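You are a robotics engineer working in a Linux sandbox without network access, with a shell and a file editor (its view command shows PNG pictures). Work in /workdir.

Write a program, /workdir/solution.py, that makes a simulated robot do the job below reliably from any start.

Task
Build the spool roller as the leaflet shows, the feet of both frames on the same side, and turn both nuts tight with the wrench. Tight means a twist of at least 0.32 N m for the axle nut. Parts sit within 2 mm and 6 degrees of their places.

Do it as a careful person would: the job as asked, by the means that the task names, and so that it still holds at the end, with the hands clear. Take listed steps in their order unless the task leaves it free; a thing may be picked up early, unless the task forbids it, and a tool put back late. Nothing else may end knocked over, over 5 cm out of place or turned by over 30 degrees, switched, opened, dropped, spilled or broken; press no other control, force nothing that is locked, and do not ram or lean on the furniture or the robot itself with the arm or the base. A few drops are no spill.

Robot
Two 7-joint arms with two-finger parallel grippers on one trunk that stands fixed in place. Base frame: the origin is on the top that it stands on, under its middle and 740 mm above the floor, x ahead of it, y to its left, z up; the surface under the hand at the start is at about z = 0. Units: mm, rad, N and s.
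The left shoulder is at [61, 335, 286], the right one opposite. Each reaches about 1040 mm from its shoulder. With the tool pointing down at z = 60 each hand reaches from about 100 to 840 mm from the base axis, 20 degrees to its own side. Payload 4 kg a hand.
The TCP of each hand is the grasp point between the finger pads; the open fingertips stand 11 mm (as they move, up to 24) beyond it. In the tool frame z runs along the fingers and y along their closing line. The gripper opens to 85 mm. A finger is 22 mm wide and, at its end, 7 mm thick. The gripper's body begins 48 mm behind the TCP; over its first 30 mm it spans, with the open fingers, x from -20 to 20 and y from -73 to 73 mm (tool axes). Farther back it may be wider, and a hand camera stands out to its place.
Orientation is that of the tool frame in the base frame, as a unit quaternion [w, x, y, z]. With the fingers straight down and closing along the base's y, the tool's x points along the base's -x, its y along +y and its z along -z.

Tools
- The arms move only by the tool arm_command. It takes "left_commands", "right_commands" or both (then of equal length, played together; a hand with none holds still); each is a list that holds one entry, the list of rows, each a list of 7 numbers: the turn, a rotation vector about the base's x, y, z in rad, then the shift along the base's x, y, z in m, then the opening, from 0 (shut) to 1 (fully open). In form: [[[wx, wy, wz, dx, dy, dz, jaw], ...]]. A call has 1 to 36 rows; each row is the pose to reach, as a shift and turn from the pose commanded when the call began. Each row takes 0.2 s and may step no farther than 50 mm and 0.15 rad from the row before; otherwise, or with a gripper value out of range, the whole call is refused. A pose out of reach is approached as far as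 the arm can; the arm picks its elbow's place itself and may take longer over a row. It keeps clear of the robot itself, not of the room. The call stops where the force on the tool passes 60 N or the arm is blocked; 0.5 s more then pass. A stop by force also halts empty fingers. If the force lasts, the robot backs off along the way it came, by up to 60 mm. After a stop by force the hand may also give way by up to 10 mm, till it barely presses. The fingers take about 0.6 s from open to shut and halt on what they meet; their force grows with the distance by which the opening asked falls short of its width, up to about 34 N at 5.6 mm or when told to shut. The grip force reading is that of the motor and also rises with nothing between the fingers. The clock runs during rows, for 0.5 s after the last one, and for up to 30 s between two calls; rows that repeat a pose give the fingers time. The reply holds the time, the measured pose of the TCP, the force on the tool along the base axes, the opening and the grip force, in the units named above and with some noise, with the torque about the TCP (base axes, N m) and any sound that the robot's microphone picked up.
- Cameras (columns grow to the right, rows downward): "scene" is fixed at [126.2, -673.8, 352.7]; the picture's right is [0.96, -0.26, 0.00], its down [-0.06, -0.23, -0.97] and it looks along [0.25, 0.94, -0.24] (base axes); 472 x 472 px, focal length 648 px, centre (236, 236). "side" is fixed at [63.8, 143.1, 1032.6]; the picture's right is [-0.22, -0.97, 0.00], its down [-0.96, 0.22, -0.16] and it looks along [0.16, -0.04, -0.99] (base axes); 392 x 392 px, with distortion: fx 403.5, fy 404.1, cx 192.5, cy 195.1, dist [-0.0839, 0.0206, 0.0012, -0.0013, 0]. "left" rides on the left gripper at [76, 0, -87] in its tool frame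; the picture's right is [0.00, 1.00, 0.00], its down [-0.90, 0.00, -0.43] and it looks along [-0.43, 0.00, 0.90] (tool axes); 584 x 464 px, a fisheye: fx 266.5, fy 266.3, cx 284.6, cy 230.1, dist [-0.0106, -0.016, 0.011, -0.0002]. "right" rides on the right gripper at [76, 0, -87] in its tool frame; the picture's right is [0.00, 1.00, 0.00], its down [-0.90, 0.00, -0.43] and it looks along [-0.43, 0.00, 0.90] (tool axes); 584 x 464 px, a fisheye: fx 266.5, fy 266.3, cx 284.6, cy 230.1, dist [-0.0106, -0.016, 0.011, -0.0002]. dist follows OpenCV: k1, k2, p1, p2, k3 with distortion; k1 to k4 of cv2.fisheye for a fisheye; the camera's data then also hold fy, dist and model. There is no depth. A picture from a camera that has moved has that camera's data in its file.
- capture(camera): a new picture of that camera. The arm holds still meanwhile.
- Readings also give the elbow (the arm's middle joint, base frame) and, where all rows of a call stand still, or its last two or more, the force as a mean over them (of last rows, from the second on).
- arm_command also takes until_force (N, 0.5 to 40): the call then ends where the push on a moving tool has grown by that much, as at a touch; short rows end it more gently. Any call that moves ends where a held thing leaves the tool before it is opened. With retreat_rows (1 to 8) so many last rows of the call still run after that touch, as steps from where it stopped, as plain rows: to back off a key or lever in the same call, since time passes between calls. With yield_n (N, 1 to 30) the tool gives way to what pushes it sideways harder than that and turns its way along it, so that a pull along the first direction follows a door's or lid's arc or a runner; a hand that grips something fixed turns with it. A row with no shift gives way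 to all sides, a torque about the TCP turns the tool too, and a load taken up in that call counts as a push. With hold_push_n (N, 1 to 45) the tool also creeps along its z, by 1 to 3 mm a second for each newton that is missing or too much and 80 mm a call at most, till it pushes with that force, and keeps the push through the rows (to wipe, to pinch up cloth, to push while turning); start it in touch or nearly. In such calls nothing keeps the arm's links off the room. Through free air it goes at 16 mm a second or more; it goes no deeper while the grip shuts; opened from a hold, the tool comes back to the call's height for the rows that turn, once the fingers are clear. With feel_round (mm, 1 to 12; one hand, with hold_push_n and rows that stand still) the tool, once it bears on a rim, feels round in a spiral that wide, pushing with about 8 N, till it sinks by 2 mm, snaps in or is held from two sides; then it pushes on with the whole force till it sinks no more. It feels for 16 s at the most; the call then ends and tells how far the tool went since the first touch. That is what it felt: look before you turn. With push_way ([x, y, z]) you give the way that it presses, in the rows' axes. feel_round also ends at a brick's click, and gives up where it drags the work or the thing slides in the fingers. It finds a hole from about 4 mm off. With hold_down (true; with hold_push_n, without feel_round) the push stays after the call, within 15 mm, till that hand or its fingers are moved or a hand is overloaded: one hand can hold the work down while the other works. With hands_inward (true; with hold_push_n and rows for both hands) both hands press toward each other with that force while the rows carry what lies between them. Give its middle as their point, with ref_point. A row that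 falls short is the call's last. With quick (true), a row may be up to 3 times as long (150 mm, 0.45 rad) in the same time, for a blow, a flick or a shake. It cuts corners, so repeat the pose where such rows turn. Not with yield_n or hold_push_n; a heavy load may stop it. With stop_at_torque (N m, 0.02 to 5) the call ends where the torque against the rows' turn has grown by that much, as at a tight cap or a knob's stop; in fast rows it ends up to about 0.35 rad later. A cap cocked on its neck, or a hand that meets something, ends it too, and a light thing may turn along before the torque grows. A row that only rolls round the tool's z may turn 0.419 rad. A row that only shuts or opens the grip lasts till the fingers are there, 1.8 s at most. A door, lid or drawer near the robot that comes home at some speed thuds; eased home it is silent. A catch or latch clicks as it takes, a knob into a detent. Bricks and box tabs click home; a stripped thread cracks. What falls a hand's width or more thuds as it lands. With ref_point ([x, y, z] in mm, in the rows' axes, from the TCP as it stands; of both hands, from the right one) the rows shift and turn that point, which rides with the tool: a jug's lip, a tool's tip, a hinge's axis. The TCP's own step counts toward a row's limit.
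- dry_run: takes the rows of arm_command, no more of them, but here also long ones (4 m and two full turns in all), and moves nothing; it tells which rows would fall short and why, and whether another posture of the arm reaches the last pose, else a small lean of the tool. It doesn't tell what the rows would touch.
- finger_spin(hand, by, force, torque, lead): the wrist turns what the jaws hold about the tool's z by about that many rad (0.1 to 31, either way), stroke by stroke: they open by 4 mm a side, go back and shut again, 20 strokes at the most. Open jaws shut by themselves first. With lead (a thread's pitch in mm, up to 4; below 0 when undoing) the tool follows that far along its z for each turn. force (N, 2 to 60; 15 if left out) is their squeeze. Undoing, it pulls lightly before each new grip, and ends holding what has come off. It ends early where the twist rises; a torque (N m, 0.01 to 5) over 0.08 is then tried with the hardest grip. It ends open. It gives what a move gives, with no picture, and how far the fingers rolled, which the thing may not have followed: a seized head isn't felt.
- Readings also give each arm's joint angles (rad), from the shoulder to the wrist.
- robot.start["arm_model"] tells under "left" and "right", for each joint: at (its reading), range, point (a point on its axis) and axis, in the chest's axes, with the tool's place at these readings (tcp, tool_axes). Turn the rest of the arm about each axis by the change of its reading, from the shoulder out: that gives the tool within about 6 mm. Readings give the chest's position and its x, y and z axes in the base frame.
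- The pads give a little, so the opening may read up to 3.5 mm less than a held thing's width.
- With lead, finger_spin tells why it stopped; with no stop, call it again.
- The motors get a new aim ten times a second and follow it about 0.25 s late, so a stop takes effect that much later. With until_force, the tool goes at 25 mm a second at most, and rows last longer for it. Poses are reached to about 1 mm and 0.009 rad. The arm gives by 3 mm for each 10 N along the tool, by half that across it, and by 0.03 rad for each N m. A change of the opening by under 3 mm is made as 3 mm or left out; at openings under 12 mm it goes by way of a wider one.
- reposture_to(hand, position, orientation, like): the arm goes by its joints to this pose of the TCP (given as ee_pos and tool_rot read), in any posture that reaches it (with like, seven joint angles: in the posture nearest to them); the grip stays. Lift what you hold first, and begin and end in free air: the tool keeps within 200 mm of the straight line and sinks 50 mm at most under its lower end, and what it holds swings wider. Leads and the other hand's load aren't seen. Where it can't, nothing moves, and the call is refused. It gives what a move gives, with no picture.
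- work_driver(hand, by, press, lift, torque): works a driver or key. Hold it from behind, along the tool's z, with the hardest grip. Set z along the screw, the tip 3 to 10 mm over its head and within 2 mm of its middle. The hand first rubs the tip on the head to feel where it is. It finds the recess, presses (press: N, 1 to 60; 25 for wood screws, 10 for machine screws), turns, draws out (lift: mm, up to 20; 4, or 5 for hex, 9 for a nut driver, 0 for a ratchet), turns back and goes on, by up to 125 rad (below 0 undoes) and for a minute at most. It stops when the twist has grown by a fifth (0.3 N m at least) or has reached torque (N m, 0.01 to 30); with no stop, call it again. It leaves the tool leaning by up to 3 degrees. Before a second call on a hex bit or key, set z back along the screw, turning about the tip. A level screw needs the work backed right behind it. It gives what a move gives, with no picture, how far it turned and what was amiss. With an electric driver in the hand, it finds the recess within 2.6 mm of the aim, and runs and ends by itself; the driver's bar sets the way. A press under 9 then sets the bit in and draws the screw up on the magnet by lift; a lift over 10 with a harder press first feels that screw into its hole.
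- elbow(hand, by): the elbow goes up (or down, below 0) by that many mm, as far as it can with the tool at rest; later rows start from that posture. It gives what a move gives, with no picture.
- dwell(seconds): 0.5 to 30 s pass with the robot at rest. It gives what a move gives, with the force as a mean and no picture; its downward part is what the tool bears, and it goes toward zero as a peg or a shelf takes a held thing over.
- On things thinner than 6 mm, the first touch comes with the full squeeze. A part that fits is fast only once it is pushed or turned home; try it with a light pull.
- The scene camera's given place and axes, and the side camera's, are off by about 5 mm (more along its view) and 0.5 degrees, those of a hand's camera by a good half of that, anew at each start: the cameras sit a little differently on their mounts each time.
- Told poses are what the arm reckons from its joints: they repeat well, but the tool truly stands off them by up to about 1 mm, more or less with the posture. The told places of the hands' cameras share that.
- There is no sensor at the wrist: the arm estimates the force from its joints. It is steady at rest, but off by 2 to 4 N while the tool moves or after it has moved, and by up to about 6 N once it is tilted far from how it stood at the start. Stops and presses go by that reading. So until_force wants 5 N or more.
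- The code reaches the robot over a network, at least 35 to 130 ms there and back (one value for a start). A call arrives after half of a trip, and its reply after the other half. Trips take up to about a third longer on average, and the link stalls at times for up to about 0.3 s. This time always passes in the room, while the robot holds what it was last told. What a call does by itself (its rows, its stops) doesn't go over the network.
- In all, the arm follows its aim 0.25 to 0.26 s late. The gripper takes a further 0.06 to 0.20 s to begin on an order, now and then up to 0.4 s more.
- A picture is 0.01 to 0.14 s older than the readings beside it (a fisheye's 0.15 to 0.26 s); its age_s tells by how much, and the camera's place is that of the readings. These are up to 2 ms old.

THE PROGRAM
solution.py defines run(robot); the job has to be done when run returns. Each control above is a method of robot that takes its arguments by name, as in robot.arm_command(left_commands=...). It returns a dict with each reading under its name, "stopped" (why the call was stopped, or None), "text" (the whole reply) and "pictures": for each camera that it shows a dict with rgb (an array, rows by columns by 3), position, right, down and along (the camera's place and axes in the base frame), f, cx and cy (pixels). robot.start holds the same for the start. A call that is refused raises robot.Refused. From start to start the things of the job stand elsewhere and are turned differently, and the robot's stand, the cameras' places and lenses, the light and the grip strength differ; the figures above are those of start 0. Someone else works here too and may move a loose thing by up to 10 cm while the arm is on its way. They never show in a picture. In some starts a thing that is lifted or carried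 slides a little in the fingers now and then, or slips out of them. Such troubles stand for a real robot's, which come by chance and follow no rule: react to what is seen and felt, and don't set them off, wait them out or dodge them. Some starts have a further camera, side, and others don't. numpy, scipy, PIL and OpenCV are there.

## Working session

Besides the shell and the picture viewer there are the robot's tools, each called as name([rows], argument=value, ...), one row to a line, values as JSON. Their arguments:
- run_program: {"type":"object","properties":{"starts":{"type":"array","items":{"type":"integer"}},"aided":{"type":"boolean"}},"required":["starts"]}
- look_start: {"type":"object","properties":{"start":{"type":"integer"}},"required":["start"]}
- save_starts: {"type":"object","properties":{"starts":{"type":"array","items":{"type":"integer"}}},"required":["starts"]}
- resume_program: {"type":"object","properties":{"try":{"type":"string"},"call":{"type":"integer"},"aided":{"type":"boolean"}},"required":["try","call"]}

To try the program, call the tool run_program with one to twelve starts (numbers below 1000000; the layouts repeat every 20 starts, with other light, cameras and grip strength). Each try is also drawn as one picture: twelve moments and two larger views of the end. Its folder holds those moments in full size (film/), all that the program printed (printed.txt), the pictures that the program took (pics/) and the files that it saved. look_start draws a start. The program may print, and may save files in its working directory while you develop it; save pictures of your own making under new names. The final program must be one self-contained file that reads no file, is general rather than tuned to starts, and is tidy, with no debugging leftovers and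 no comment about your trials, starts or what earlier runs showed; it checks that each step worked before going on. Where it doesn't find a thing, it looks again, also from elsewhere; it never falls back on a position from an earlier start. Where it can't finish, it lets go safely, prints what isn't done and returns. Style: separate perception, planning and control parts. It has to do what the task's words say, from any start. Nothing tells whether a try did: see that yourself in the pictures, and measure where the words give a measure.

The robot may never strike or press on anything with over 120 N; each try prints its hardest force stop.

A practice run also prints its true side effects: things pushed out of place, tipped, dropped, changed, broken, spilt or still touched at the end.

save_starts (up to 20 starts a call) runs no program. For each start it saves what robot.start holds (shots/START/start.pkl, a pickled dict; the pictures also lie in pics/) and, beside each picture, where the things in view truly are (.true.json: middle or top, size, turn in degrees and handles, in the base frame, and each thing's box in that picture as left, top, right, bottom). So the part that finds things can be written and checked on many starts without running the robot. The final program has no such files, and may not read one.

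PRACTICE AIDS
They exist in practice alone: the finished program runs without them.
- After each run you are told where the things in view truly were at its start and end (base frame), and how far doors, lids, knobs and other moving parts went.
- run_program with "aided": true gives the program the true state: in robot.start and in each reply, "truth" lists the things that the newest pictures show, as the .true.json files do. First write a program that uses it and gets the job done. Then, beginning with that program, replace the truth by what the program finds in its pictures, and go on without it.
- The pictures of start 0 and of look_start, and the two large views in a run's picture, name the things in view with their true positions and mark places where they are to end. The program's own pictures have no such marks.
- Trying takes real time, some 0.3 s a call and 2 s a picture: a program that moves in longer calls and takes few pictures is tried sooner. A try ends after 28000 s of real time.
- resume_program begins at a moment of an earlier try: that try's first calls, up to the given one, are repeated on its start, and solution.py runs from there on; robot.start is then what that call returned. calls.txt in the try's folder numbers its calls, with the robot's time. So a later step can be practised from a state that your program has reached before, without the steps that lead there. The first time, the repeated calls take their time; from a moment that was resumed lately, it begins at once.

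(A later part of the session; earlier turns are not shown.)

```bash
cd /workdir && cat src/e_job.py
```

```text
# ======================================================================================
# The job
# ======================================================================================

TRIES = 7
SEATED = 2.5            # a part counts as on its seat when it is seen no higher than this
FELT_SEATED = 1.6       # or when it is felt no higher than this
PUSH_OPENINGS = {SPACER: 10.0, BEARING: 11.0, ROLLER: 23.0, SIDE_FRAME: 0.0}
PUSH_FORCE = 38.0
PUSH_TILT = 34 * DEG    # leaning so, the fingertips reach down an axle that is longer than they are
FINGER_TWIST = 0.1
SPANNER_TWIST = 0.6
SPANNER_ON_NUT = 121.5
OVERVIEWS = [(400, -170, 340), (400, -20, 340), (400, 130, 340)]
STATIONS = [(x, -25, 312) for x in (-250, -90, 80, 220)]        # places for the camera, in the board's axes
FAR_STATIONS = [(-380, -60, 330), (-200, -170, 330), (60, -170, 330), (330, -110, 330), (330, 90, 330),
                (60, 110, 330), (-200, 110, 330)]
PROBES = np.vstack([np.zeros((1, 3)), circle(1.3, 6)[[0, 3, 1, 4, 2, 5]], circle(2.6, 10)])


class Job:
    def __init__(self, robot):
        self.scene = Scene()
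        self.arms = [Arm(robot, side) for side in ("right", "left")]
        self.planner = Planner(self.scene, self.arms)
        self.grasp = None       # by which the working arm holds its part
        self.tight = []

    # ---------------------------------------------------------------- getting about

    def travel(self, goal, opening=None):
        arm = self.arm
        route = self.planner.route(arm, goal, arm.width if opening is None else opening)
        if opening is not None:
            if arm.place[2] < TRAVEL_FLOOR + 15:        # the fingers keep their opening till they are clear
                top = max(k for k, pose in enumerate(route) if k == 0 or apart(pose.place, arm.place) < 0.5)
                arm.move(route[:top + 1])
                route = route[top:]
            arm.opening = opening
        arm.move(route)

    def rest(self, arm):
        goal = arm.limb.rest()
        if self.scene.frame:
            arm.move(self.planner.route(arm, goal, arm.width))
        else:
            lifted = arm.pose.at(max(arm.place[2], OVERVIEWS[0][2]))
            arm.move(line(arm.pose, lifted) + arm.limb.swing(lifted, arm.roll, goal))
        arm.resting = True

    def use(self, arm):
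        for other in self.arms:
            if other is not arm and not other.resting:
                self.rest(other)
        self.arm, arm.resting = arm, False
        if self.scene.frame and not arm.calibrated:
            self.calibrate([])

    def look_from(self, eye, arms, yaw=None):
        arm, pose = self.planner.lookout(arms, eye, yaw)
        self.use(arm)
        self.travel(pose, FULLY_OPEN)
        return arm.look()

    def station(self, place):
        return at_height(self.scene.board.to_world(place), place[2])

    # ---------------------------------------------------------------- finding things

    def survey(self):
        """Finds the board, the leaflet and the parts."""
        arm, scene, views = self.arm, self.scene, []
        self.use(arm)
        arm.opening = FULLY_OPEN
        arm.go(arm.pose.at(max(arm.place[2], OVERVIEWS[0][2])), ROW_SHIFT)
        for roll, higher in ((320 * DEG, 0), (250 * DEG, 90), (160 * DEG, 90)):
            for place in sorted(np.array(OVERVIEWS) + higher * UP, key=lambda place: apart(place, arm.place)):
                arm.move(arm.limb.swing(arm.pose, arm.roll, Pose(place, heading(place - arm.limb.shoulder) + roll)))
                views.append(arm.look())
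            if scene.find_frame(views):
                break
        else:
            raise Trouble("the axle frame was not found")
        scene.leaflet = find_leaflet(views, scene.board)
        for kind in (ROLLER, SIDE_FRAME):
            scene.find_parts(kind, views)
        stations = self.calibrate(views)
        scene.leaflet = find_leaflet(views[-3:] + stations, scene.board) or scene.leaflet
        scene.loose = []
        for kind in (ROLLER, SIDE_FRAME, BEARING, SPANNER, NUT, SPACER):
            scene.find_parts(kind, stations)

    def calibrate(self, views):
        """Looks along the board and at the frame from all sides to learn how the camera sits; gives the former views."""
        arm, scene = self.arm, self.scene
        arm.calibrated = True
        eyes = [self.station(place) for place in STATIONS]
        eyes = eyes if apart(eyes[0], arm.place) < apart(eyes[-1], arm.place) else eyes[::-1]
        stations = [self.look_from(eye, [arm], scene.board.yaw + np.pi / 2) for eye in eyes]
        views = views + stations
        rolls = [(5.6, 165, 0), (4.2, 200, 40), (2.7, 165, 0), (1.3, 200, 30)]
        for roll, z, aside in rolls if arm.roll > np.pi else rolls[::-1]:
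            yaw = heading(scene.frame.place - arm.limb.shoulder) + roll
            self.travel(Pose(at_height(scene.frame.place + aside * way(yaw), z), yaw))
            views.append(arm.look())
        frame, board = calibrate(arm.mount, views, [scene.frame, scene.board], scene.bodies()[2:])
        scene.move_frame(frame)
        scene.board = board
        return stations

    def find_part(self, kind, near):
        """A loose part of this kind; where none is known, the hands look about for one."""
        scene = self.scene
        for ring in (STATIONS, FAR_STATIONS, STATIONS + FAR_STATIONS):
            eyes = [self.station(place) for place in ring]
            while eyes and not scene.parts(kind):
                eyes.sort(key=lambda eye: apart(eye, near))
                facing = scene.board.yaw + (np.pi / 2 if len(ring) <= len(FAR_STATIONS) else -np.pi / 2)
                view = self.look_from(eyes.pop(0), self.arms, facing)
                scene.follow_rollers(view)
                scene.find_parts(kind, [view])
            scene.emptied = [] if ring is FAR_STATIONS and not scene.parts(kind) else scene.emptied
        if not scene.parts(kind):
            raise Trouble(f"no {kind.name} was found")
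        return min(scene.parts(kind), key=lambda part: apart(part.place, near))

    def find_frame_again(self):
        for higher in (0, 80):
            if self.scene.find_frame([self.look_from(self.station((x, -25, 330 + higher)), [self.arm]) for x in (-70, 70)]):
                return
        raise Trouble("the axle frame is not to be seen")

    def inspect(self, seat):
        """How far above its seat a part sits on the axle, or None if there is none."""
        scene, arm = self.scene, self.arm
        for aside in (None, 70 * DEG, 70 * DEG):
            place = seat.carried_by(scene.frame).place
            if aside is None and apart(arm.place, place) < 15 and apart(arm.pose.to_world(CAMERA_PLACE), place) > 60:
                view = arm.look()
            else:
                yaw = arm.pose.yaw + (aside or 0)
                view = self.look_from(at_height(place - 95 * way(yaw), 252), [arm], yaw)
            height = scene.height_over(seat, view) if scene.refit_frame(view, [seat.carried_by(scene.frame)]) else None
            if height is not None:
                return height
        return None

    # ---------------------------------------------------------------- taking and laying down

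    def take(self, kind, near, seat=None):
        """Takes the part of a kind that is nearest to a place, after a fresh look at it from above."""
        scene, planner = self.scene, self.planner
        for _ in range(6):
            part = self.find_part(kind, near)
            near, grasp = part.place, planner.grasp(part, seat and seat.carried_by(scene.frame))
            self.use(grasp.arm)
            self.travel(planner.over(grasp), opening_for(grasp.width))
            view = self.arm.look()
            scene.follow_rollers(view)
            part = scene.look_again(part, view)
            if part is None:
                planner.shunned.append(grasp.pose)
                continue
            near, grasp = part.place, planner.grasp(part, seat and seat.carried_by(scene.frame))
            pose = self.arm.pose
            if grasp.arm is self.arm and apart(grasp.pose.place, pose.place) < 12 \
                    and np.hypot(wrap(grasp.pose.yaw - pose.yaw), grasp.pose.tilt - pose.tilt) < 20 * DEG:
                return self.pick(part, grasp)
        raise Trouble(f"the {kind.name} could not be taken")

    def fetch(self, kind, seat):
        """Takes a part so that it can go on its seat; one that lies badly is first put in a better place."""
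        for _ in range(5):
            self.take(kind, self.arm.place, seat)
            if self.grasp.direct:
                return
            self.lay_down()
        raise Trouble(f"the {kind.name} could not be stood up")

    def make_room(self, place):
        """Moves a roller away that crowds this place; else forgets the part there, so that it is looked for anew."""
        scene = self.scene
        if any(1 < apart(roller.place, place) < 130 for roller in scene.parts(ROLLER)):
            self.take(ROLLER, place)
            self.lay_down()
        else:
            scene.loose = [part for part in scene.loose if apart(part.place, place) > 1]

    def pick(self, part, grasp):
        arm = self.arm
        arm.opening = opening_for(grasp.width)
        arm.go(grasp.pose.at(arm.place[2]))
        arm.touch(grasp.pose, 10, 3)
        if arm.place[2] < grasp.pose.place[2] + 3:
            pose = arm.pose
            arm.grip(0)
            if -3.5 < arm.width - grasp.width < 2.5 or (arm.width > 5 and not part.upright):
                arm.held = part.within(pose)
                arm.held.place[1] = grasp.held.place[1]
                self.grasp = replace(grasp, held=arm.held)
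                self.scene.take(part)
                arm.rise(16, 8)
                return
            arm.release()
        self.planner.shunned.append(grasp.pose)
        self.scene.loose.remove(part)
        raise Trouble(f"the fingers missed the {part.kind.name}")

    def lay_down(self):
        pose, part = self.planner.laying_down(self.grasp)
        self.put(pose, part)

    def put(self, pose, part):
        """Lowers the held part till it touches, near this pose, and lets it go."""
        arm = self.arm
        self.travel(pose.at(pose.place[2] + LOOK_FLOOR - BOARD_TOP))
        arm.touch(pose.shifted(-2 * UP), 6)
        if arm.place[2] > pose.place[2] + 12:
            self.planner.shunned.append(pose)
            raise Trouble(f"something is in the way of the {part.kind.name}")
        arm.release()
        self.scene.loose.append(part)
        arm.rise(45, 12)

    # ---------------------------------------------------------------- mounting

    def hover(self, seat):
        """Holds the part over the axles, looks at both, and gives the pose that has it on its seat."""
        arm, scene = self.arm, self.scene
        for _ in range(2):
            goal = self.planner.seating(self.grasp, seat.carried_by(scene.frame))
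            self.travel(self.sunk(goal, AXLE_TIP - TRAVEL_FLOOR))
            view = arm.look()
            if scene.refit_frame(view, [arm.held.carried_by(view.hand[0])]):
                arm.held = scene.in_hand(arm.held, view)
                target = seat.carried_by(scene.frame)
                turn_by = wrap(target.yaw - arm.held.carried_by(goal).yaw) if seat.kind is SIDE_FRAME else 0
                return Pose.putting(arm.held.place, target.place, goal.yaw + turn_by, goal.tilt)
            self.find_frame_again()
        raise Trouble("the axle frame is not where it was")

    def depth(self, pose):
        """How far below the axles' tips the held part reaches at this pose."""
        return AXLE_TIP - pose.to_world(self.arm.held.place)[2] + self.arm.held.kind.height / 2

    def sunk(self, pose, depth):
        return pose.shifted((self.depth(pose) - depth) * UP)

    def feel_for(self, goal, above, below, what):
        """Lowers the held part from above a pose till it gets below it, trying round about; gives the pose as it proved."""
        arm = self.arm
        for probe in PROBES:
            trial = goal.shifted(turn_z(goal.yaw) @ probe)
            arm.go(trial.shifted(above * UP))
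            arm.touch(trial.shifted(-(below + 4) * UP), 6, above + 4)
            if arm.place[2] < goal.place[2] - below:
                return trial
            arm.rise(3)
        raise Trouble(f"the {arm.held.kind.name} does not go on the {what}")

    def thread_on(self, seat):
        """Puts the held part on its axle and lets it go there."""
        arm, kind = self.arm, seat.kind
        goal = self.hover(seat)
        on_tip = self.sunk(goal, 0)
        if kind is BEARING:         # it grips the axle, so the fingers only start it
            arm.go(on_tip.shifted(4 * UP))
            arm.press(on_tip.shifted(-2 * UP), 20)
        elif kind is NUT:
            self.feel_for(on_tip, 3, 1, "axle")
            arm.held = None
            self.stroke()
        else:
            goal = self.feel_for(on_tip, 3, 7, "axle").at(goal.place[2])
            arm.touch(goal.at(max(goal.place[2] - 4, LOWEST_OVER_AXLE)), 8, 10)
            if kind is ROLLER and arm.place[2] > goal.place[2] + 3.5:
                arm.rise(3)
                self.feel_for(goal.shifted(6 * UP), 3, 2.5, "bearing")
        arm.release()
        self.clear_axle()

    def clear_axle(self):
        arm = self.arm
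        arm.rise(max(TRAVEL_FLOOR - arm.pose.lowest(hand_points(0, round(arm.width))[0]), 0), 25)

    def reach_over(self, arm, goal, opening):
        """Brings the fingertips over an axle, straight above a pose."""
        self.use(arm)
        self.travel(goal.shifted((TRAVEL_FLOOR - goal.lowest(hand_points(0, round(opening))[0])) * UP), opening)

    def stroke(self):
        """Turns the nut between the fingers as far as the wrist goes; tells whether it got snug before that."""
        arm = self.arm
        angle = arm.roll - UNWOUND
        arm.nudge(-(0.3 + THREAD_PITCH * angle / (2 * np.pi)) * UP)
        arm.spin(angle, stop_at_torque=FINGER_TWIST)
        return bool(arm.stopped)

    def run_down(self, seat):
        """Spins a nut that is on its thread down till it is snug."""
        part = seat.carried_by(self.scene.frame)
        arm, goal = self.planner.spinning(part.place - 0.5 * UP)
        self.reach_over(arm, goal, opening_for(NUT.width))
        for _ in range(14):
            arm.go(replace(goal, yaw=arm.aimed.yaw))
            arm.grip(0)
            if abs(arm.width - NUT.width) > 2.5:
                raise Trouble("the nut is not on its thread")
            snug = self.stroke()
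            arm.release()
            if snug:
                return self.clear_axle()
            arm.spin(-((WOUND_UP + 10 * DEG - arm.roll) // (60 * DEG)) * 60 * DEG)      # the pads meet flats again
        raise Trouble("the nut turns without end")

    def push(self, goal, force, height):
        """Pushes a part from so high down to a hard stop at this pose; tells how far above that it stayed."""
        height = self.arm.press(goal, force, height)
        if height > 1 and force == PUSH_FORCE:      # a tight fit: go on from a load that is already there
            self.arm.nudge(-6 * UP)
            height = self.arm.press(goal, force, height)
        return height

    def push_home(self, seat, height):
        """Pushes a part down with the fingertips astride the axle; tells how far above its seat it was felt to stay."""
        part = seat.carried_by(self.scene.frame)
        opening, top = PUSH_OPENINGS[seat.kind], part.place + part.kind.height / 2 * UP
        force = PUSH_FORCE if seat.kind is BEARING else 15
        short = max(LOWEST_OVER_AXLE - finger_reach(opening) - top[2], 0)       # by which an upright hand falls short
        if not short or height > short + 25:
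            arm, goal = self.planner.pushing(top + short * UP, opening, 0)
            tip = goal.shifted((AXLE_TIP - top[2] - short) * UP)
            proud = top[2] + height - AXLE_TIP
            self.reach_over(arm, goal, 0 if proud > -3 else opening)
            if proud > -3:      # shut fingers bring it level with the tip
                self.push(tip, force, proud)
                arm.go(tip.shifted(4 * UP))
                arm.grip(opening)
                height -= proud
            arm.go(tip.shifted(2.5 * UP))
            height = short + (arm.press(goal, force, height - short, False) if short else self.push(goal, force, height))
            self.leave_push(goal)
        if short and height <= short + 25:
            arm, goal = self.planner.pushing(top, opening, PUSH_TILT)
            self.reach_over(arm, goal, opening + 12)
            arm.go(goal.shifted((height + 14) * UP))
            arm.grip(opening)
            height = self.push(goal, force, height)
            self.leave_push(goal)
        return height

    def leave_push(self, goal):
        arm = self.arm
        arm.go(goal.at(arm.place[2] + 8))
        arm.grip(arm.opening + 12)
        self.clear_axle()

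    def centre_roller(self, seat):
        """Pinches the top of a roller from two sides, which sets it straight round its axle."""
        top = at_height(seat.carried_by(self.scene.frame).place, 86)
        for yaw in self.scene.frame.yaw + np.array([45, 135]) * DEG:
            arm, goal = self.planner.pinching(top, ROLLER.width, yaw)
            self.reach_over(arm, goal, ROLLER.width + 16)
            arm.touch(goal, 10, 0)
            arm.grip(0)
            arm.release()
            self.clear_axle()

    def send_home(self, seat, height):
        """Gets a part that is on the axle, so high over its seat, down onto it."""
        if seat.kind is NUT:
            self.run_down(seat)
            height = self.inspect(seat)
            if height is None or height > SEATED:
                raise Trouble("the nut is not down on the frame")
        elif seat.kind in (BEARING, ROLLER) or height > SEATED:
            height = self.push_home(seat, height)
            if FELT_SEATED < height < 9 and seat.kind in (BEARING, ROLLER) and seat.place[2] > 40:
                self.centre_roller(seat)
                height = self.push_home(seat, height)
            if not -2.5 < height < FELT_SEATED:
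                raise Trouble(f"the {seat.kind.name} is not down on its seat")

    def mount(self, seat):
        """Gets one part onto its seat, whatever comes between."""
        height = None
        for _ in range(TRIES):
            if height is None:
                if not self.attempt(self.fetch, seat.kind, seat):
                    continue
                self.attempt(self.thread_on, seat)
                height = self.inspect(seat)
            if height is not None:
                if self.attempt(self.send_home, seat, height):
                    self.scene.mounted.append(seat)
                    return
                height = self.inspect(seat)
        raise Trouble(f"a {seat.kind.name} could not be mounted")

    def attempt(self, step, *arguments):
        """Tells whether a step worked; if not, the hand is free again."""
        try:
            step(*arguments)
            return True
        except Trouble as trouble:
            self.recover(trouble)
            return False

    def recover(self, trouble):
        print(f"Trying again: {trouble}.")
        for _ in range(3):
            try:
                self.free_hand()
                if isinstance(trouble, NoRoom) and trouble.place is not None:
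                    self.make_room(trouble.place)
                return
            except Trouble as further:
                print(f"Trying again: {further}.")
        raise trouble

    def free_hand(self):
        if self.arm.held:
            self.lay_down()
        else:
            self.arm.release()
            self.clear_axle()

    # ---------------------------------------------------------------- tightening

    def tighten(self, x):
        """Sets the spanner's ring on a nut and turns that tight."""
        arm = self.arm
        goal = self.hover(self.scene.seat(SPANNER, SPANNER_ON_NUT, x))
        pivot = goal.to_world(arm.held.place)
        for angle in np.arange(0, 64, 5) * DEG:
            trial = goal.turned(-angle, pivot)
            arm.go(trial.shifted((12.5 if angle == 0 else 7.5) * UP))
            arm.touch(trial.shifted(-2 * UP), 6, 15)
            if arm.place[2] < goal.place[2] + 2.5:
                break
            arm.rise(2)
        else:
            raise Trouble("the spanner does not go on the nut")
        arm.go(trial.at(arm.place[2] + 0.5))
        self.turn_tight(pivot)
        self.clear_axle()
        self.tight.append(x)

    def turn_tight(self, pivot):
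        arm = self.arm
        free = arm.twist_about(pivot)
        for _ in range(40):
            arm.follow([arm.aimed.turned(-0.04, pivot)] * 2)
            if arm.twist_about(pivot) - free > SPANNER_TWIST:
                break
        else:
            raise Trouble("the nut did not get tight")
        arm.follow([arm.aimed.turned(0.06, pivot)] * 2)

    def tighten_both(self):
        scene = self.scene
        self.fetch(SPANNER, scene.seat(SPANNER, SPANNER_ON_NUT, AXLE_X[0]))
        for x in AXLE_X:
            if x not in self.tight:
                self.tighten(x)
        rests = scene.holder(SPANNER, SPANNER.holders[0])
        yaw = rests.yaw - self.arm.held.carried_by(replace(self.grasp.pose, yaw=0)).yaw
        self.put(Pose.putting(self.arm.held.place, rests.place, yaw, self.grasp.pose.tilt), rests)

    # ---------------------------------------------------------------- all of it

    def build(self):
        self.survey()
        for kind, z, places in STEPS:
            for x in places:
                self.mount(self.scene.seat(kind, z, x))
        if not any(self.attempt(self.tighten_both) for _ in range(TRIES)):
            raise Trouble("the work with the spanner could not be finished")

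    def withdraw(self):
        """Lets go of what the hand still holds and takes the arms out of the way."""
        for _ in range(3):
            try:
                if self.arm.held:
                    self.lay_down()
                for arm in self.arms:
                    if not arm.resting:
                        self.rest(arm)
                return
            except (Trouble, self.arm.robot.Refused) as trouble:
                print(f"While withdrawing: {trouble}.")


def run(robot):
    job = Job(robot)
    try:
        job.build()
        print("The spool roller is built and both nuts are tight.")
    except (Trouble, robot.Refused) as trouble:
        print(f"Not done: {trouble}.")
    job.withdraw()
```

```bash
cd /workdir && cat src/c_planning.py
```

```text
# ======================================================================================
# Planning
# ======================================================================================

TRAVEL_FLOOR = AXLE_TIP + 14        # between two places the hand and its load stay above this
LOOK_FLOOR = 96.0                   # the fingertips' height for a look at a part: above a standing roller
LOWEST_OVER_AXLE = AXLE_TIP - 42    # the TCP's height at which an axle between the fingers nears the palm
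ROW_SHIFT, ROW_TURN = 45.0, 0.13
YAWS = np.arange(24) * 15 * DEG
LEANS = np.array([0, 8, -8, 16, -16, 24, -24]) * DEG
PAD_OFFSETS = (0, 4, -4, 7, -7)
WOUND_UP, UNWOUND = 325 * DEG, 25 * DEG      # the hand's roll at either end of a stroke on a nut
CAMERA_PLACE = np.array([76.0, 0.0, -87.0])


@dataclass(eq=False)
class Pose:
    """A pose of the tool: fingers down and turned by yaw. A tilt leans the hand toward that yaw, camera on top."""
    place: np.ndarray
    yaw: float
    tilt: float = 0.0

    @cached_property
    def axes(self):
        return turn_z(self.yaw) @ turn_y(self.tilt) @ np.diag([-1.0, 1.0, -1.0])

    @staticmethod
    def of(place, axes):
        return Pose(place, heading(axes[:, 1]) - np.pi / 2, np.arctan2(axes[2, 0], -axes[2, 2]))

    @staticmethod
    def putting(local, point, yaw, tilt=0.0):
        """The pose that brings a point of the tool frame to a point of the base frame."""
        return Pose(point - Pose(point, yaw, tilt).axes @ local, yaw, tilt)

    def to_world(self, points):
        return np.asarray(points, float) @ self.axes.T + self.place

    def lowest(self, points):
        return self.to_world(points)[:, 2].min()

    def shifted(self, by):
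        return replace(self, place=self.place + by)

    def at(self, z):
        return replace(self, place=at_height(self.place, z))

    def turned(self, angle, pivot):
        return Pose(pivot + turn_z(angle) @ (self.place - pivot), self.yaw + angle, self.tilt)


def line(start, goal, step=ROW_SHIFT):
    """Poses, one for each row, on the straight way to the goal."""
    shift, spin, lean = goal.place - start.place, wrap(goal.yaw - start.yaw), goal.tilt - start.tilt
    count = int(max(np.linalg.norm(shift) / step, np.hypot(spin, lean) / ROW_TURN)) + 1
    return [Pose(start.place + s * shift, start.yaw + s * spin, start.tilt + s * lean)
            for s in np.arange(1, count + 1) / count]


class Limb:
    """What one arm can reach with its elbow up."""

    # Least and greatest value, and the distance from them at which the strain begins.
    LIMITS = np.array([(262, 722, 45),                  # from the shoulder to the wrist
                       (0.25, 1.9, 0.2),                # the wrist's bend
                       (-2.6, 2.6, 0.6),                # the forearm's twist
                       (20 * DEG, 340 * DEG, 0.2),      # the hand's roll
                       (240, np.inf, 20),               # from the shoulder to the wrist, seen from above
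                       (55, np.inf, 50)])               # how far the wrist is ahead of the shoulder

    def __init__(self, model, chest):
        shoulder, elbow, wrist = np.array(model["point"])[[1, 3, 5]]
        self.shoulder = shoulder + chest
        self.upper, self.fore, self.hand = np.linalg.norm(np.diff([shoulder, elbow, wrist, model["tcp"]], axis=0), axis=1)

    def span(self, pose):
        return pose.place - self.hand * pose.axes[:, 2] - self.shoulder

    def posture(self, pose):
        span, (_, closing, fingers) = self.span(pose), pose.axes.T
        length, side = np.linalg.norm(span), unit(np.cross(UP, span))
        drop = np.arccos(np.clip((self.fore ** 2 + length ** 2 - self.upper ** 2) / (2 * self.fore * length), -1, 1))
        forearm = turn(side * drop) @ unit(span)
        hinge = unit(np.cross(forearm, fingers))
        return np.array([length, np.arccos(np.clip(forearm @ fingers, -1, 1)),
                         np.arctan2(np.cross(side, hinge) @ forearm, side @ hinge),
                         np.arctan2(np.cross(closing, hinge) @ fingers, closing @ hinge) % (2 * np.pi),
                         np.hypot(*span[:2]), span[0]])

    def roll(self, pose):
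        return self.posture(pose)[3]

    def strain(self, pose):
        """Zero well inside the limits, one at a limit and infinite beyond."""
        spare = np.min((self.posture(pose)[:, None] - self.LIMITS[:, :2]) * [1, -1], axis=1) / self.LIMITS[:, 2]
        return np.sum(np.maximum(1 - spare, 0) ** 2) if spare.min() >= 0 else np.inf

    def swing(self, start, roll, goal):
        """Poses on the way to the goal that takes the wrist round the shoulder and keeps the roll in its range."""
        ends = []
        for pose, near in ((start, roll), (goal, self.roll(goal))):
            span = self.span(pose)
            bearing = heading(span)
            ends.append([np.hypot(*span[:2]), bearing, pose.place[2], near + wrap(pose.yaw - bearing - near), pose.tilt])

        def between(share):
            radius, bearing, z, spin, tilt = np.array([1 - share, share]) @ ends
            wrist = self.shoulder + radius * way(bearing)
            return Pose.putting([0, 0, -self.hand], wrist, bearing + spin, tilt).at(z)

        samples = [between(share) for share in np.linspace(0, 1, 9)]
        rows = max(max(np.linalg.norm(b.place - a.place) / ROW_SHIFT, np.hypot(b.yaw - a.yaw, b.tilt - a.tilt) / ROW_TURN)
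                   for a, b in zip(samples, samples[1:]))
        return [between(share) for share in np.linspace(0, 1, int(8 * rows) + 2)]

    def rest(self):
        """High and out to its own side, clear of the other arm."""
        bearing = np.sign(self.shoulder[1]) * 35 * DEG
        return Pose(at_height(self.shoulder + 330 * way(bearing), 520), bearing + np.pi)


def skin(boxes, step):
    """Points all over the faces of boxes."""
    points = []
    for ranges in boxes:
        grid = np.stack(np.meshgrid(*(np.linspace(a, b, int((b - a) / step) + 2) for a, b in ranges)), axis=-1)
        outer = np.ones(grid.shape[:3], bool)
        outer[1:-1, 1:-1, 1:-1] = False
        points.append(grid[outer])
    return np.vstack(points)


@lru_cache(maxsize=64)
def hand_points(width, opening):
    """The fingers as they sweep from one opening to the other, and the bulk behind: links, camera and wrist."""
    boxes = finger_boxes(width, opening)
    behind = [((30, 100), (-25, 25), (-125, -65)), ((-42, 42), (-42, 42), (-320, -80))]
    return skin(boxes[:4], 3), np.vstack([skin(boxes[4:], 8), skin(behind, 12)])


class Relief:
    """The height of all that stands on the table, on a grid of 1 mm round the board."""

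    SIZE = 1100

    def __init__(self, scene, pillars, without=None, axle=None):
        self.origin = np.round(scene.board.place[:2]) - self.SIZE // 2
        self.points = np.dstack([np.moveaxis(np.indices((self.SIZE,) * 2), 0, 2) + self.origin, np.zeros((self.SIZE,) * 2)])
        self.heights = scene.leaflet.heights(self.points) if scene.leaflet else np.zeros((self.SIZE,) * 2)
        for body in scene.bodies(without):
            for prism in body.kind.solid:
                self.raise_to(body, prism)
        for middle, radius, height in [*pillars, *([(axle, 19, 0)] if axle is not None else [])]:
            cv2.circle(self.heights, [int(k) for k in self.cells(middle)[::-1]], radius, height, -1)
        self.widened = {}
        self.unseen = np.clip(beyond_board(scene.board, self.points) - 120, 0, 150)      # room for other things

    def cells(self, points):
        return np.clip(np.round(points[..., :2] - self.origin).astype(int), 0, self.SIZE - 1)

    def raise_to(self, body, prism, far=1e6):
        corners = body.to_world(prism.corners)
        low, high = self.cells(corners.min(axis=0)), self.cells(corners.max(axis=0)) + 1
        window = self.heights[low[0]:high[0], low[1]:high[1]]
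        eye = at_height(corners.mean(axis=0), far)
        rays = unit(self.points[low[0]:high[0], low[1]:high[1]].reshape(-1, 3) - eye)
        np.maximum(window, (far + body.entry(eye, rays, [prism]) * rays[:, 2]).reshape(window.shape), out=window)

    def lift(self, points, margin):
        """How far the points must rise to clear all that lies within a margin of them."""
        if margin not in self.widened:
            kernel = cv2.getStructuringElement(cv2.MORPH_ELLIPSE, (2 * margin + 1,) * 2)
            heights = np.maximum(self.heights, self.unseen) if margin > 4 else self.heights
            self.widened[margin] = cv2.dilate(heights.astype(np.float32), kernel)
        return np.max(self.widened[margin][tuple(self.cells(points).T)] - points[:, 2])

    def room(self, pose, width, opening, rise=0.0):
        """A cost for how narrow it is for the hand, and the pose raised by what it needs, up to rise."""
        fingers, bulk = (pose.to_world(points) for points in hand_points(round(width), round(opening)))
        if self.lift(bulk, 6) < -3:
            for margin, cost in ((4, 0), (2, 0.4), (1, 1.5), (0, 4)):
                lift = max(self.lift(fingers, margin) + 1.3, 0)
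                if lift <= rise:
                    return cost + 0.3 * lift, pose.shifted(lift * UP)
        return np.inf, pose

    def free_spots(self, radius):
        """Points of the board with at least so much level room round them, each with that room."""
        level = (abs(self.heights - BOARD_TOP) < 0.5).astype(np.uint8)
        room = cv2.distanceTransform(level, cv2.DIST_L2, 5)[::15, ::15]
        return list(zip(self.points[::15, ::15][room >= radius] + BOARD_TOP * UP, room[room >= radius]))


@dataclass
class Hold:
    """Where the fingers may take a part: a point of it that lies so deep between them, and the hand's choices."""
    point: np.ndarray
    depth: float
    width: float
    yaws: np.ndarray
    tilts: np.ndarray = field(default_factory=lambda: LEANS)
    offsets: tuple = (0,)
    firm: bool = True       # whether the part keeps its attitude as the fingers shut


def holds(part):
    kind, both_ways = part.kind, np.array([0, np.pi])
    if not part.upright:
        along = heading(part.axes[:, 2]) + both_ways
        if kind is ROLLER:
            return [Hold(part.place, 12, 30, along, np.arange(-60, 61, 6) * DEG),
                    Hold(part.place, 10, kind.height, along + np.pi / 2),
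                    *(Hold(part.to_world([0, 0, z]), 12, 30, along, np.arange(-54, 55, 6) * DEG) for z in (-16, 16))]
        return [Hold(part.place, 5, kind.width, along, offsets=(*PAD_OFFSETS, 9, -9)),
                Hold(part.place, 5, kind.height, along + np.pi / 2, offsets=(*PAD_OFFSETS, 9, -9)),
                *(Hold(part.place, 5, kind.width * np.cos(aslant) + kind.height * abs(np.sin(aslant)), along + aslant,
                       offsets=PAD_OFFSETS, firm=False) for aslant in np.array([-68, -45, -22, 22, 45, 68]) * DEG)]
    if kind is SPANNER:
        return [Hold(part.to_world([22.5, 0, 0]), 4.0, kind.width, part.yaw + both_ways)]
    if kind is SIDE_FRAME:
        return [Hold(part.to_world([0, -5, 4]), 6.5, kind.width, part.yaw + both_ways)]
    top = part.place + kind.height / 2 * UP
    if kind is ROLLER:
        return [Hold(top, 20, kind.width, YAWS)]
    return [Hold(top, 6, kind.width, part.yaw + YAWS[::4] if kind is NUT else YAWS, offsets=PAD_OFFSETS)]


def opening_for(width):
    return min(8 + 1.12 * width, 85.0)


def release_tilt(held, tilt):
    """The hand's tilt at which a part, taken at the given tilt, is best let go, and whether it will stand then."""
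    sideways, along = held.axes[[0, 2], 2]
    standing = np.arctan2(-sideways, along)
    standing = wrap(standing - 40 * DEG, np.pi) + 40 * DEG
    reached = np.clip(standing, -45 * DEG, 62 * DEG)
    low_corner = held.kind is SPACER and held.place[0] < 1       # there it nearly touches the board when let go
    tips_over = (36 if low_corner else 3) * DEG
    hangs = Pose(np.zeros(3), 0, reached).to_world(held.place - 12 * UP)[2] < 10
    stands = abs(held.axes[1, 2]) < 0.3 and abs(standing - reached) < tips_over and hangs
    return (reached, True) if stands else (tilt, False)


@dataclass
class Grasp:
    arm: object
    pose: Pose
    width: float
    held: Body          # the part in the tool frame
    direct: bool        # whether it can go on to its seat from this grasp
    stands: bool        # whether it can be put down upright
    cost: float


class Planner:
    """Chooses arms, poses and ways that are in reach and clear of what the scene holds."""

    def __init__(self, scene, arms):
        self.scene, self.arms = scene, arms
        self.pillars = [(np.zeros(2), 58, 2000)] + [(arm.limb.shoulder, 52, 2000) for arm in arms]
        self.shunned = []       # poses at which something went wrong

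    def relief(self, without=None, axle=None):
        return Relief(self.scene, self.pillars, without, axle)

    def effort(self, arm, pose, rise=0.0):
        """What it costs this arm to get to a pose, and from there up by so much."""
        cost = arm.limb.strain(pose) + arm.limb.strain(pose.shifted(rise * UP))
        if np.isinf(cost):
            return cost
        cost += sum(3 for bad in self.shunned if apart(bad.place, pose.place) < 30 and abs(wrap(bad.yaw - pose.yaw)) < 0.7)
        return cost + 0.2 * abs(arm.limb.roll(pose) - arm.roll) + 1.5 * arm.resting + 1.5 * (not arm.calibrated)

    @staticmethod
    def cheapest(options, what, place=None):
        """The choice of least cost among tuples that begin with their cost."""
        cost, *choice = min(options, key=lambda option: option[0], default=(np.inf,))
        if np.isinf(cost):
            raise NoRoom(what, place)
        return choice

    def route(self, arm, goal, opening):
        """Poses from where the arm is up to a safe height, across, and down to the goal."""
        load = [arm.held.corners() + 6 * UP * (arm.held.kind is ROLLER)] if arm.held else []       # a roller may sink
        points = np.vstack([*hand_points(round(opening), round(opening)), *load])
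        relief, frame = self.relief(), self.scene.frame.place
        hubs = [Pose(frame, heading(frame - arm.limb.shoulder) + roll) for roll in (arm.roll, arm.limb.roll(goal))]
        for stops in ([arm.pose, goal], [arm.pose, *hubs, goal]):
            z = max(max(relief.lift(pose.to_world(points), 6) + 12, TRAVEL_FLOOR - pose.lowest(points))
                    for pose in self.swings(arm, [stop.at(0) for stop in stops])[1:])
            if z < 500:
                across = self.swings(arm, [stop.at(max(z, stop.place[2])) for stop in stops])
                up = line(arm.pose, across[0]) + across[:1] if z > arm.place[2] + 3 else []
                down = across[-1:] + line(across[-1], goal, 30) if z > goal.place[2] + 3 else [goal]
                return up + across[1:] + down
        raise Trouble("found no way past the robot's own body")

    @staticmethod
    def swings(arm, stops):
        poses = [stops[0]]
        for k, stop in enumerate(stops[1:]):
            poses += arm.limb.swing(poses[-1], arm.limb.roll(poses[-1]) if k else arm.roll, stop)[1:]
        return poses

    def lookout(self, arms, eye, yaw=None):
        """An arm and a pose that bring its camera to a point, or as near to it as is in reach."""
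        relief, options = self.relief(), []
        for arm, facing, nearer in itertools.product(arms, YAWS, (0, 40, -40, 80, -80, 130, -130, 200)):
            pose = Pose.putting(CAMERA_PLACE, eye - nearer * unit(at_height(eye - arm.limb.shoulder, 0)), facing)
            cost = self.effort(arm, pose) + abs(nearer) / 30 + (0 if yaw is None else 1.5 * abs(wrap(facing - yaw)))
            if cost < np.inf:
                options.append((cost + relief.room(pose, 0, 85)[0], arm, pose))
        return self.cheapest(options, "look there")

    def over(self, grasp):
        """A pose straight above a grasp from which to look at the part."""
        fingers = hand_points(round(grasp.width), round(opening_for(grasp.width)))[0]
        return grasp.pose.shifted(max(LOOK_FLOOR - grasp.pose.lowest(fingers), 45) * UP)

    def grasps(self, part, relief):
        for hold, arm in itertools.product(holds(part), self.arms):
            for yaw, tilt in itertools.product(hold.yaws, hold.tilts):
                pad = np.array([0, 0, finger_reach(hold.width) - hold.depth])
                effort = self.effort(arm, Pose.putting(pad, hold.point, yaw, tilt), TRAVEL_FLOOR - BOARD_TOP)
                for offset in hold.offsets if effort < np.inf else ():
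                    pose = Pose.putting(pad + [offset, 0, 0], hold.point, yaw, tilt)
                    narrow, pose = relief.room(pose, hold.width, opening_for(hold.width), 2.5)
                    if narrow < np.inf:
                        aside = apart(hold.point, part.place) * (part.kind is ROLLER)
                        yield self.rate(arm, pose, hold.width, part, offset, effort + narrow + aside / 8 + 3 * (not hold.firm))

    def grasp(self, part, seat=None):
        """The best grasp for a part: one that takes it to its seat, else one that takes it to a better place."""
        grasps = sorted(self.grasps(part, self.relief(without=part)), key=lambda grasp: grasp.cost)
        bare = seat and self.relief(without=part, axle=seat.place)
        for grasp in grasps[:60]:
            if not (seat and grasp.direct) or min(cost for cost, _ in self.seatings(grasp, seat, bare)) < np.inf:
                return grasp
        raise NoRoom(f"take the {part.kind.name}", (seat if grasps else part).place)

    @staticmethod
    def rate(arm, pose, width, part, offset, cost):
        held = part.within(pose)
        tilt, stands = release_tilt(held, pose.tilt)
        direct = part.upright and (part.kind is not NUT or (pose.tilt == 0 and offset == 0))
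        if part.kind is ROLLER and stands and not part.upright:
            cost += 3 * abs(abs(pose.tilt) - 50 * DEG)
        else:
            cost += 6 * abs(pose.tilt) + 0.12 * abs(offset + 7 * (stands and not part.upright))
        if part.kind is SPANNER:
            cost += 25 * abs(pose.tilt) + (held.place[0] < 0)       # best with the ring on the camera's side
        return Grasp(arm, pose, width, held, direct, stands, cost + (0 if direct else 5 if stands else 10))

    def seatings(self, grasp, seat, relief):
        """Poses that have the held part on its seat, or as low over it as the palm allows, with their costs."""
        held, tilt, opening = grasp.held, grasp.pose.tilt, opening_for(grasp.width)
        fixed_yaw = seat.yaw - held.carried_by(Pose(seat.place, 0, tilt)).yaw
        for yaw in [fixed_yaw] if held.kind is SIDE_FRAME else YAWS:
            pose = Pose.putting(held.place, seat.place, yaw, tilt)
            pose = pose.at(max(pose.place[2], LOWEST_OVER_AXLE))
            cost = self.effort(grasp.arm, pose, TRAVEL_FLOOR - pose.lowest(held.corners()))
            if cost < np.inf:
                cost += relief.room(pose, grasp.width, opening, 3)[0] + self.next_step_cost(grasp, pose, seat, relief)
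            yield cost, pose

    def next_step_cost(self, grasp, pose, seat, relief):
        """A nut needs a long first stroke, the spanner room to turn."""
        limb, kind = grasp.arm.limb, grasp.held.kind
        if kind is NUT:
            return abs(limb.roll(pose) - WOUND_UP)
        if kind is SPANNER:
            outline = grasp.held.to_world(np.c_[np.arange(25, 165, 4), np.zeros((35, 2))] - 2 * UP)
            swept = [pose.turned(-angle, seat.place) for angle in np.arange(-15, 121, 15) * DEG]
            return max(np.inf if relief.lift(p.to_world(outline), 16) > 0 else limb.strain(p) for p in swept)
        return 0.0

    def seating(self, grasp, seat):
        options = self.seatings(grasp, seat, self.relief(axle=seat.place))
        return self.cheapest(options, f"bring the {grasp.held.kind.name} to its place", seat.place)[0]

    def set_downs(self, grasp, tilt, stands, relief):
        """Poses at this tilt that have the held part just over a free spot of the board, the best first."""
        arm, held = grasp.arm, grasp.held
        size = np.linalg.norm(held.kind.corners[:, :2] if stands else held.kind.corners, axis=1).max()
        fingers = hand_points(round(grasp.width), round(opening_for(grasp.width)))[0]
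        level = Pose(np.zeros(3), 0, tilt)
        bottom = min(level.lowest(held.corners()), level.lowest(fingers) - 1.5)
        spots = [(-min(room, size + 45) / 10 + abs(apart(spot, arm.limb.shoulder) - 480) / 150
                  + max(190 - apart(spot, self.scene.frame.place), 0) / 30 * (held.kind is ROLLER), spot)
                 for spot, room in relief.free_spots(min(size + 8, 42))]
        options = []
        for (cost, spot), yaw in itertools.product(sorted(spots, key=lambda s: s[0])[:60], YAWS):
            pose = Pose.putting(held.place, spot, yaw, tilt).at(BOARD_TOP - bottom)
            cost += self.effort(arm, pose, TRAVEL_FLOOR - BOARD_TOP)
            if cost < np.inf and relief.lift(pose.to_world(held.corners()), 4) < 1:
                options.append((cost + relief.room(pose, grasp.width, opening_for(grasp.width), 1)[0], pose))
        return [pose for cost, pose in sorted(options, key=lambda option: option[0]) if cost < np.inf]

    def laying_down(self, grasp):
        """A pose in which to let the held part go, upright if that can be, and how the part will rest there."""
        held, relief = replace(grasp.held, score=0.0), self.relief()
        tilt, stands = release_tilt(held, grasp.pose.tilt)
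        for pose in self.set_downs(grasp, tilt, True, relief) if stands else ():
            part = held.carried_by(pose)
            return pose, Body(held.kind, at_height(part.place, BOARD_TOP + held.kind.height / 2), turn_z(part.yaw))
        poses = self.set_downs(grasp, grasp.pose.tilt, False, relief)
        if not poses:
            raise NoRoom(f"put the {held.kind.name} down", None)
        pose = next((pose for pose in poses[:150] if self.can_stand_up(held.carried_by(pose), relief)), poses[0])
        return pose, held.carried_by(pose)

    def can_stand_up(self, part, relief):
        """Whether a lying part can be taken so that it stands when it is put down, even if it rolls a little."""
        rolled = (replace(part, place=part.place + aside * np.cross(UP, part.axes[:, 2])) for aside in (0, -8, 8))
        return all(any(grasp.stands and grasp.cost < 12 for grasp in self.grasps(body, relief)) for body in rolled)

    def at_axle(self, point, opening, tilt, cost_of):
        """An arm and a pose in which the fingertips, astride an axle, are at this point of it."""
        relief, options = self.relief(axle=point), []
        edge = np.array([-11.0 * (tilt > 0), 0, finger_reach(opening)])
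        for arm, yaw in itertools.product(self.arms, YAWS):
            pose = Pose.putting(edge, point, yaw, tilt)
            cost = self.effort(arm, pose, TRAVEL_FLOOR - point[2])
            if cost < np.inf:
                options.append((cost + cost_of(arm, pose) + relief.room(pose, opening, opening + 12)[0], arm, pose))
        return self.cheapest(options, "reach the part on the axle", point)

    def pushing(self, point, opening, tilt):
        """Under load the arm yields along its reach: the pads should lie that way."""
        return self.at_axle(point, opening, tilt, lambda arm, pose: abs(np.sin(pose.yaw - heading(point - arm.limb.shoulder))))

    def spinning(self, point):
        """A nut is best met with the wrist wound up for a long stroke."""
        return self.at_axle(point, NUT.width, 0, lambda arm, pose: abs(arm.limb.roll(pose) - WOUND_UP))

    def pinching(self, point, width, yaw):
        """The fingers close along the line that they would at this yaw."""
        return self.at_axle(point, width, 0, lambda arm, pose: 10 * abs(np.sin(pose.yaw - yaw)))
```

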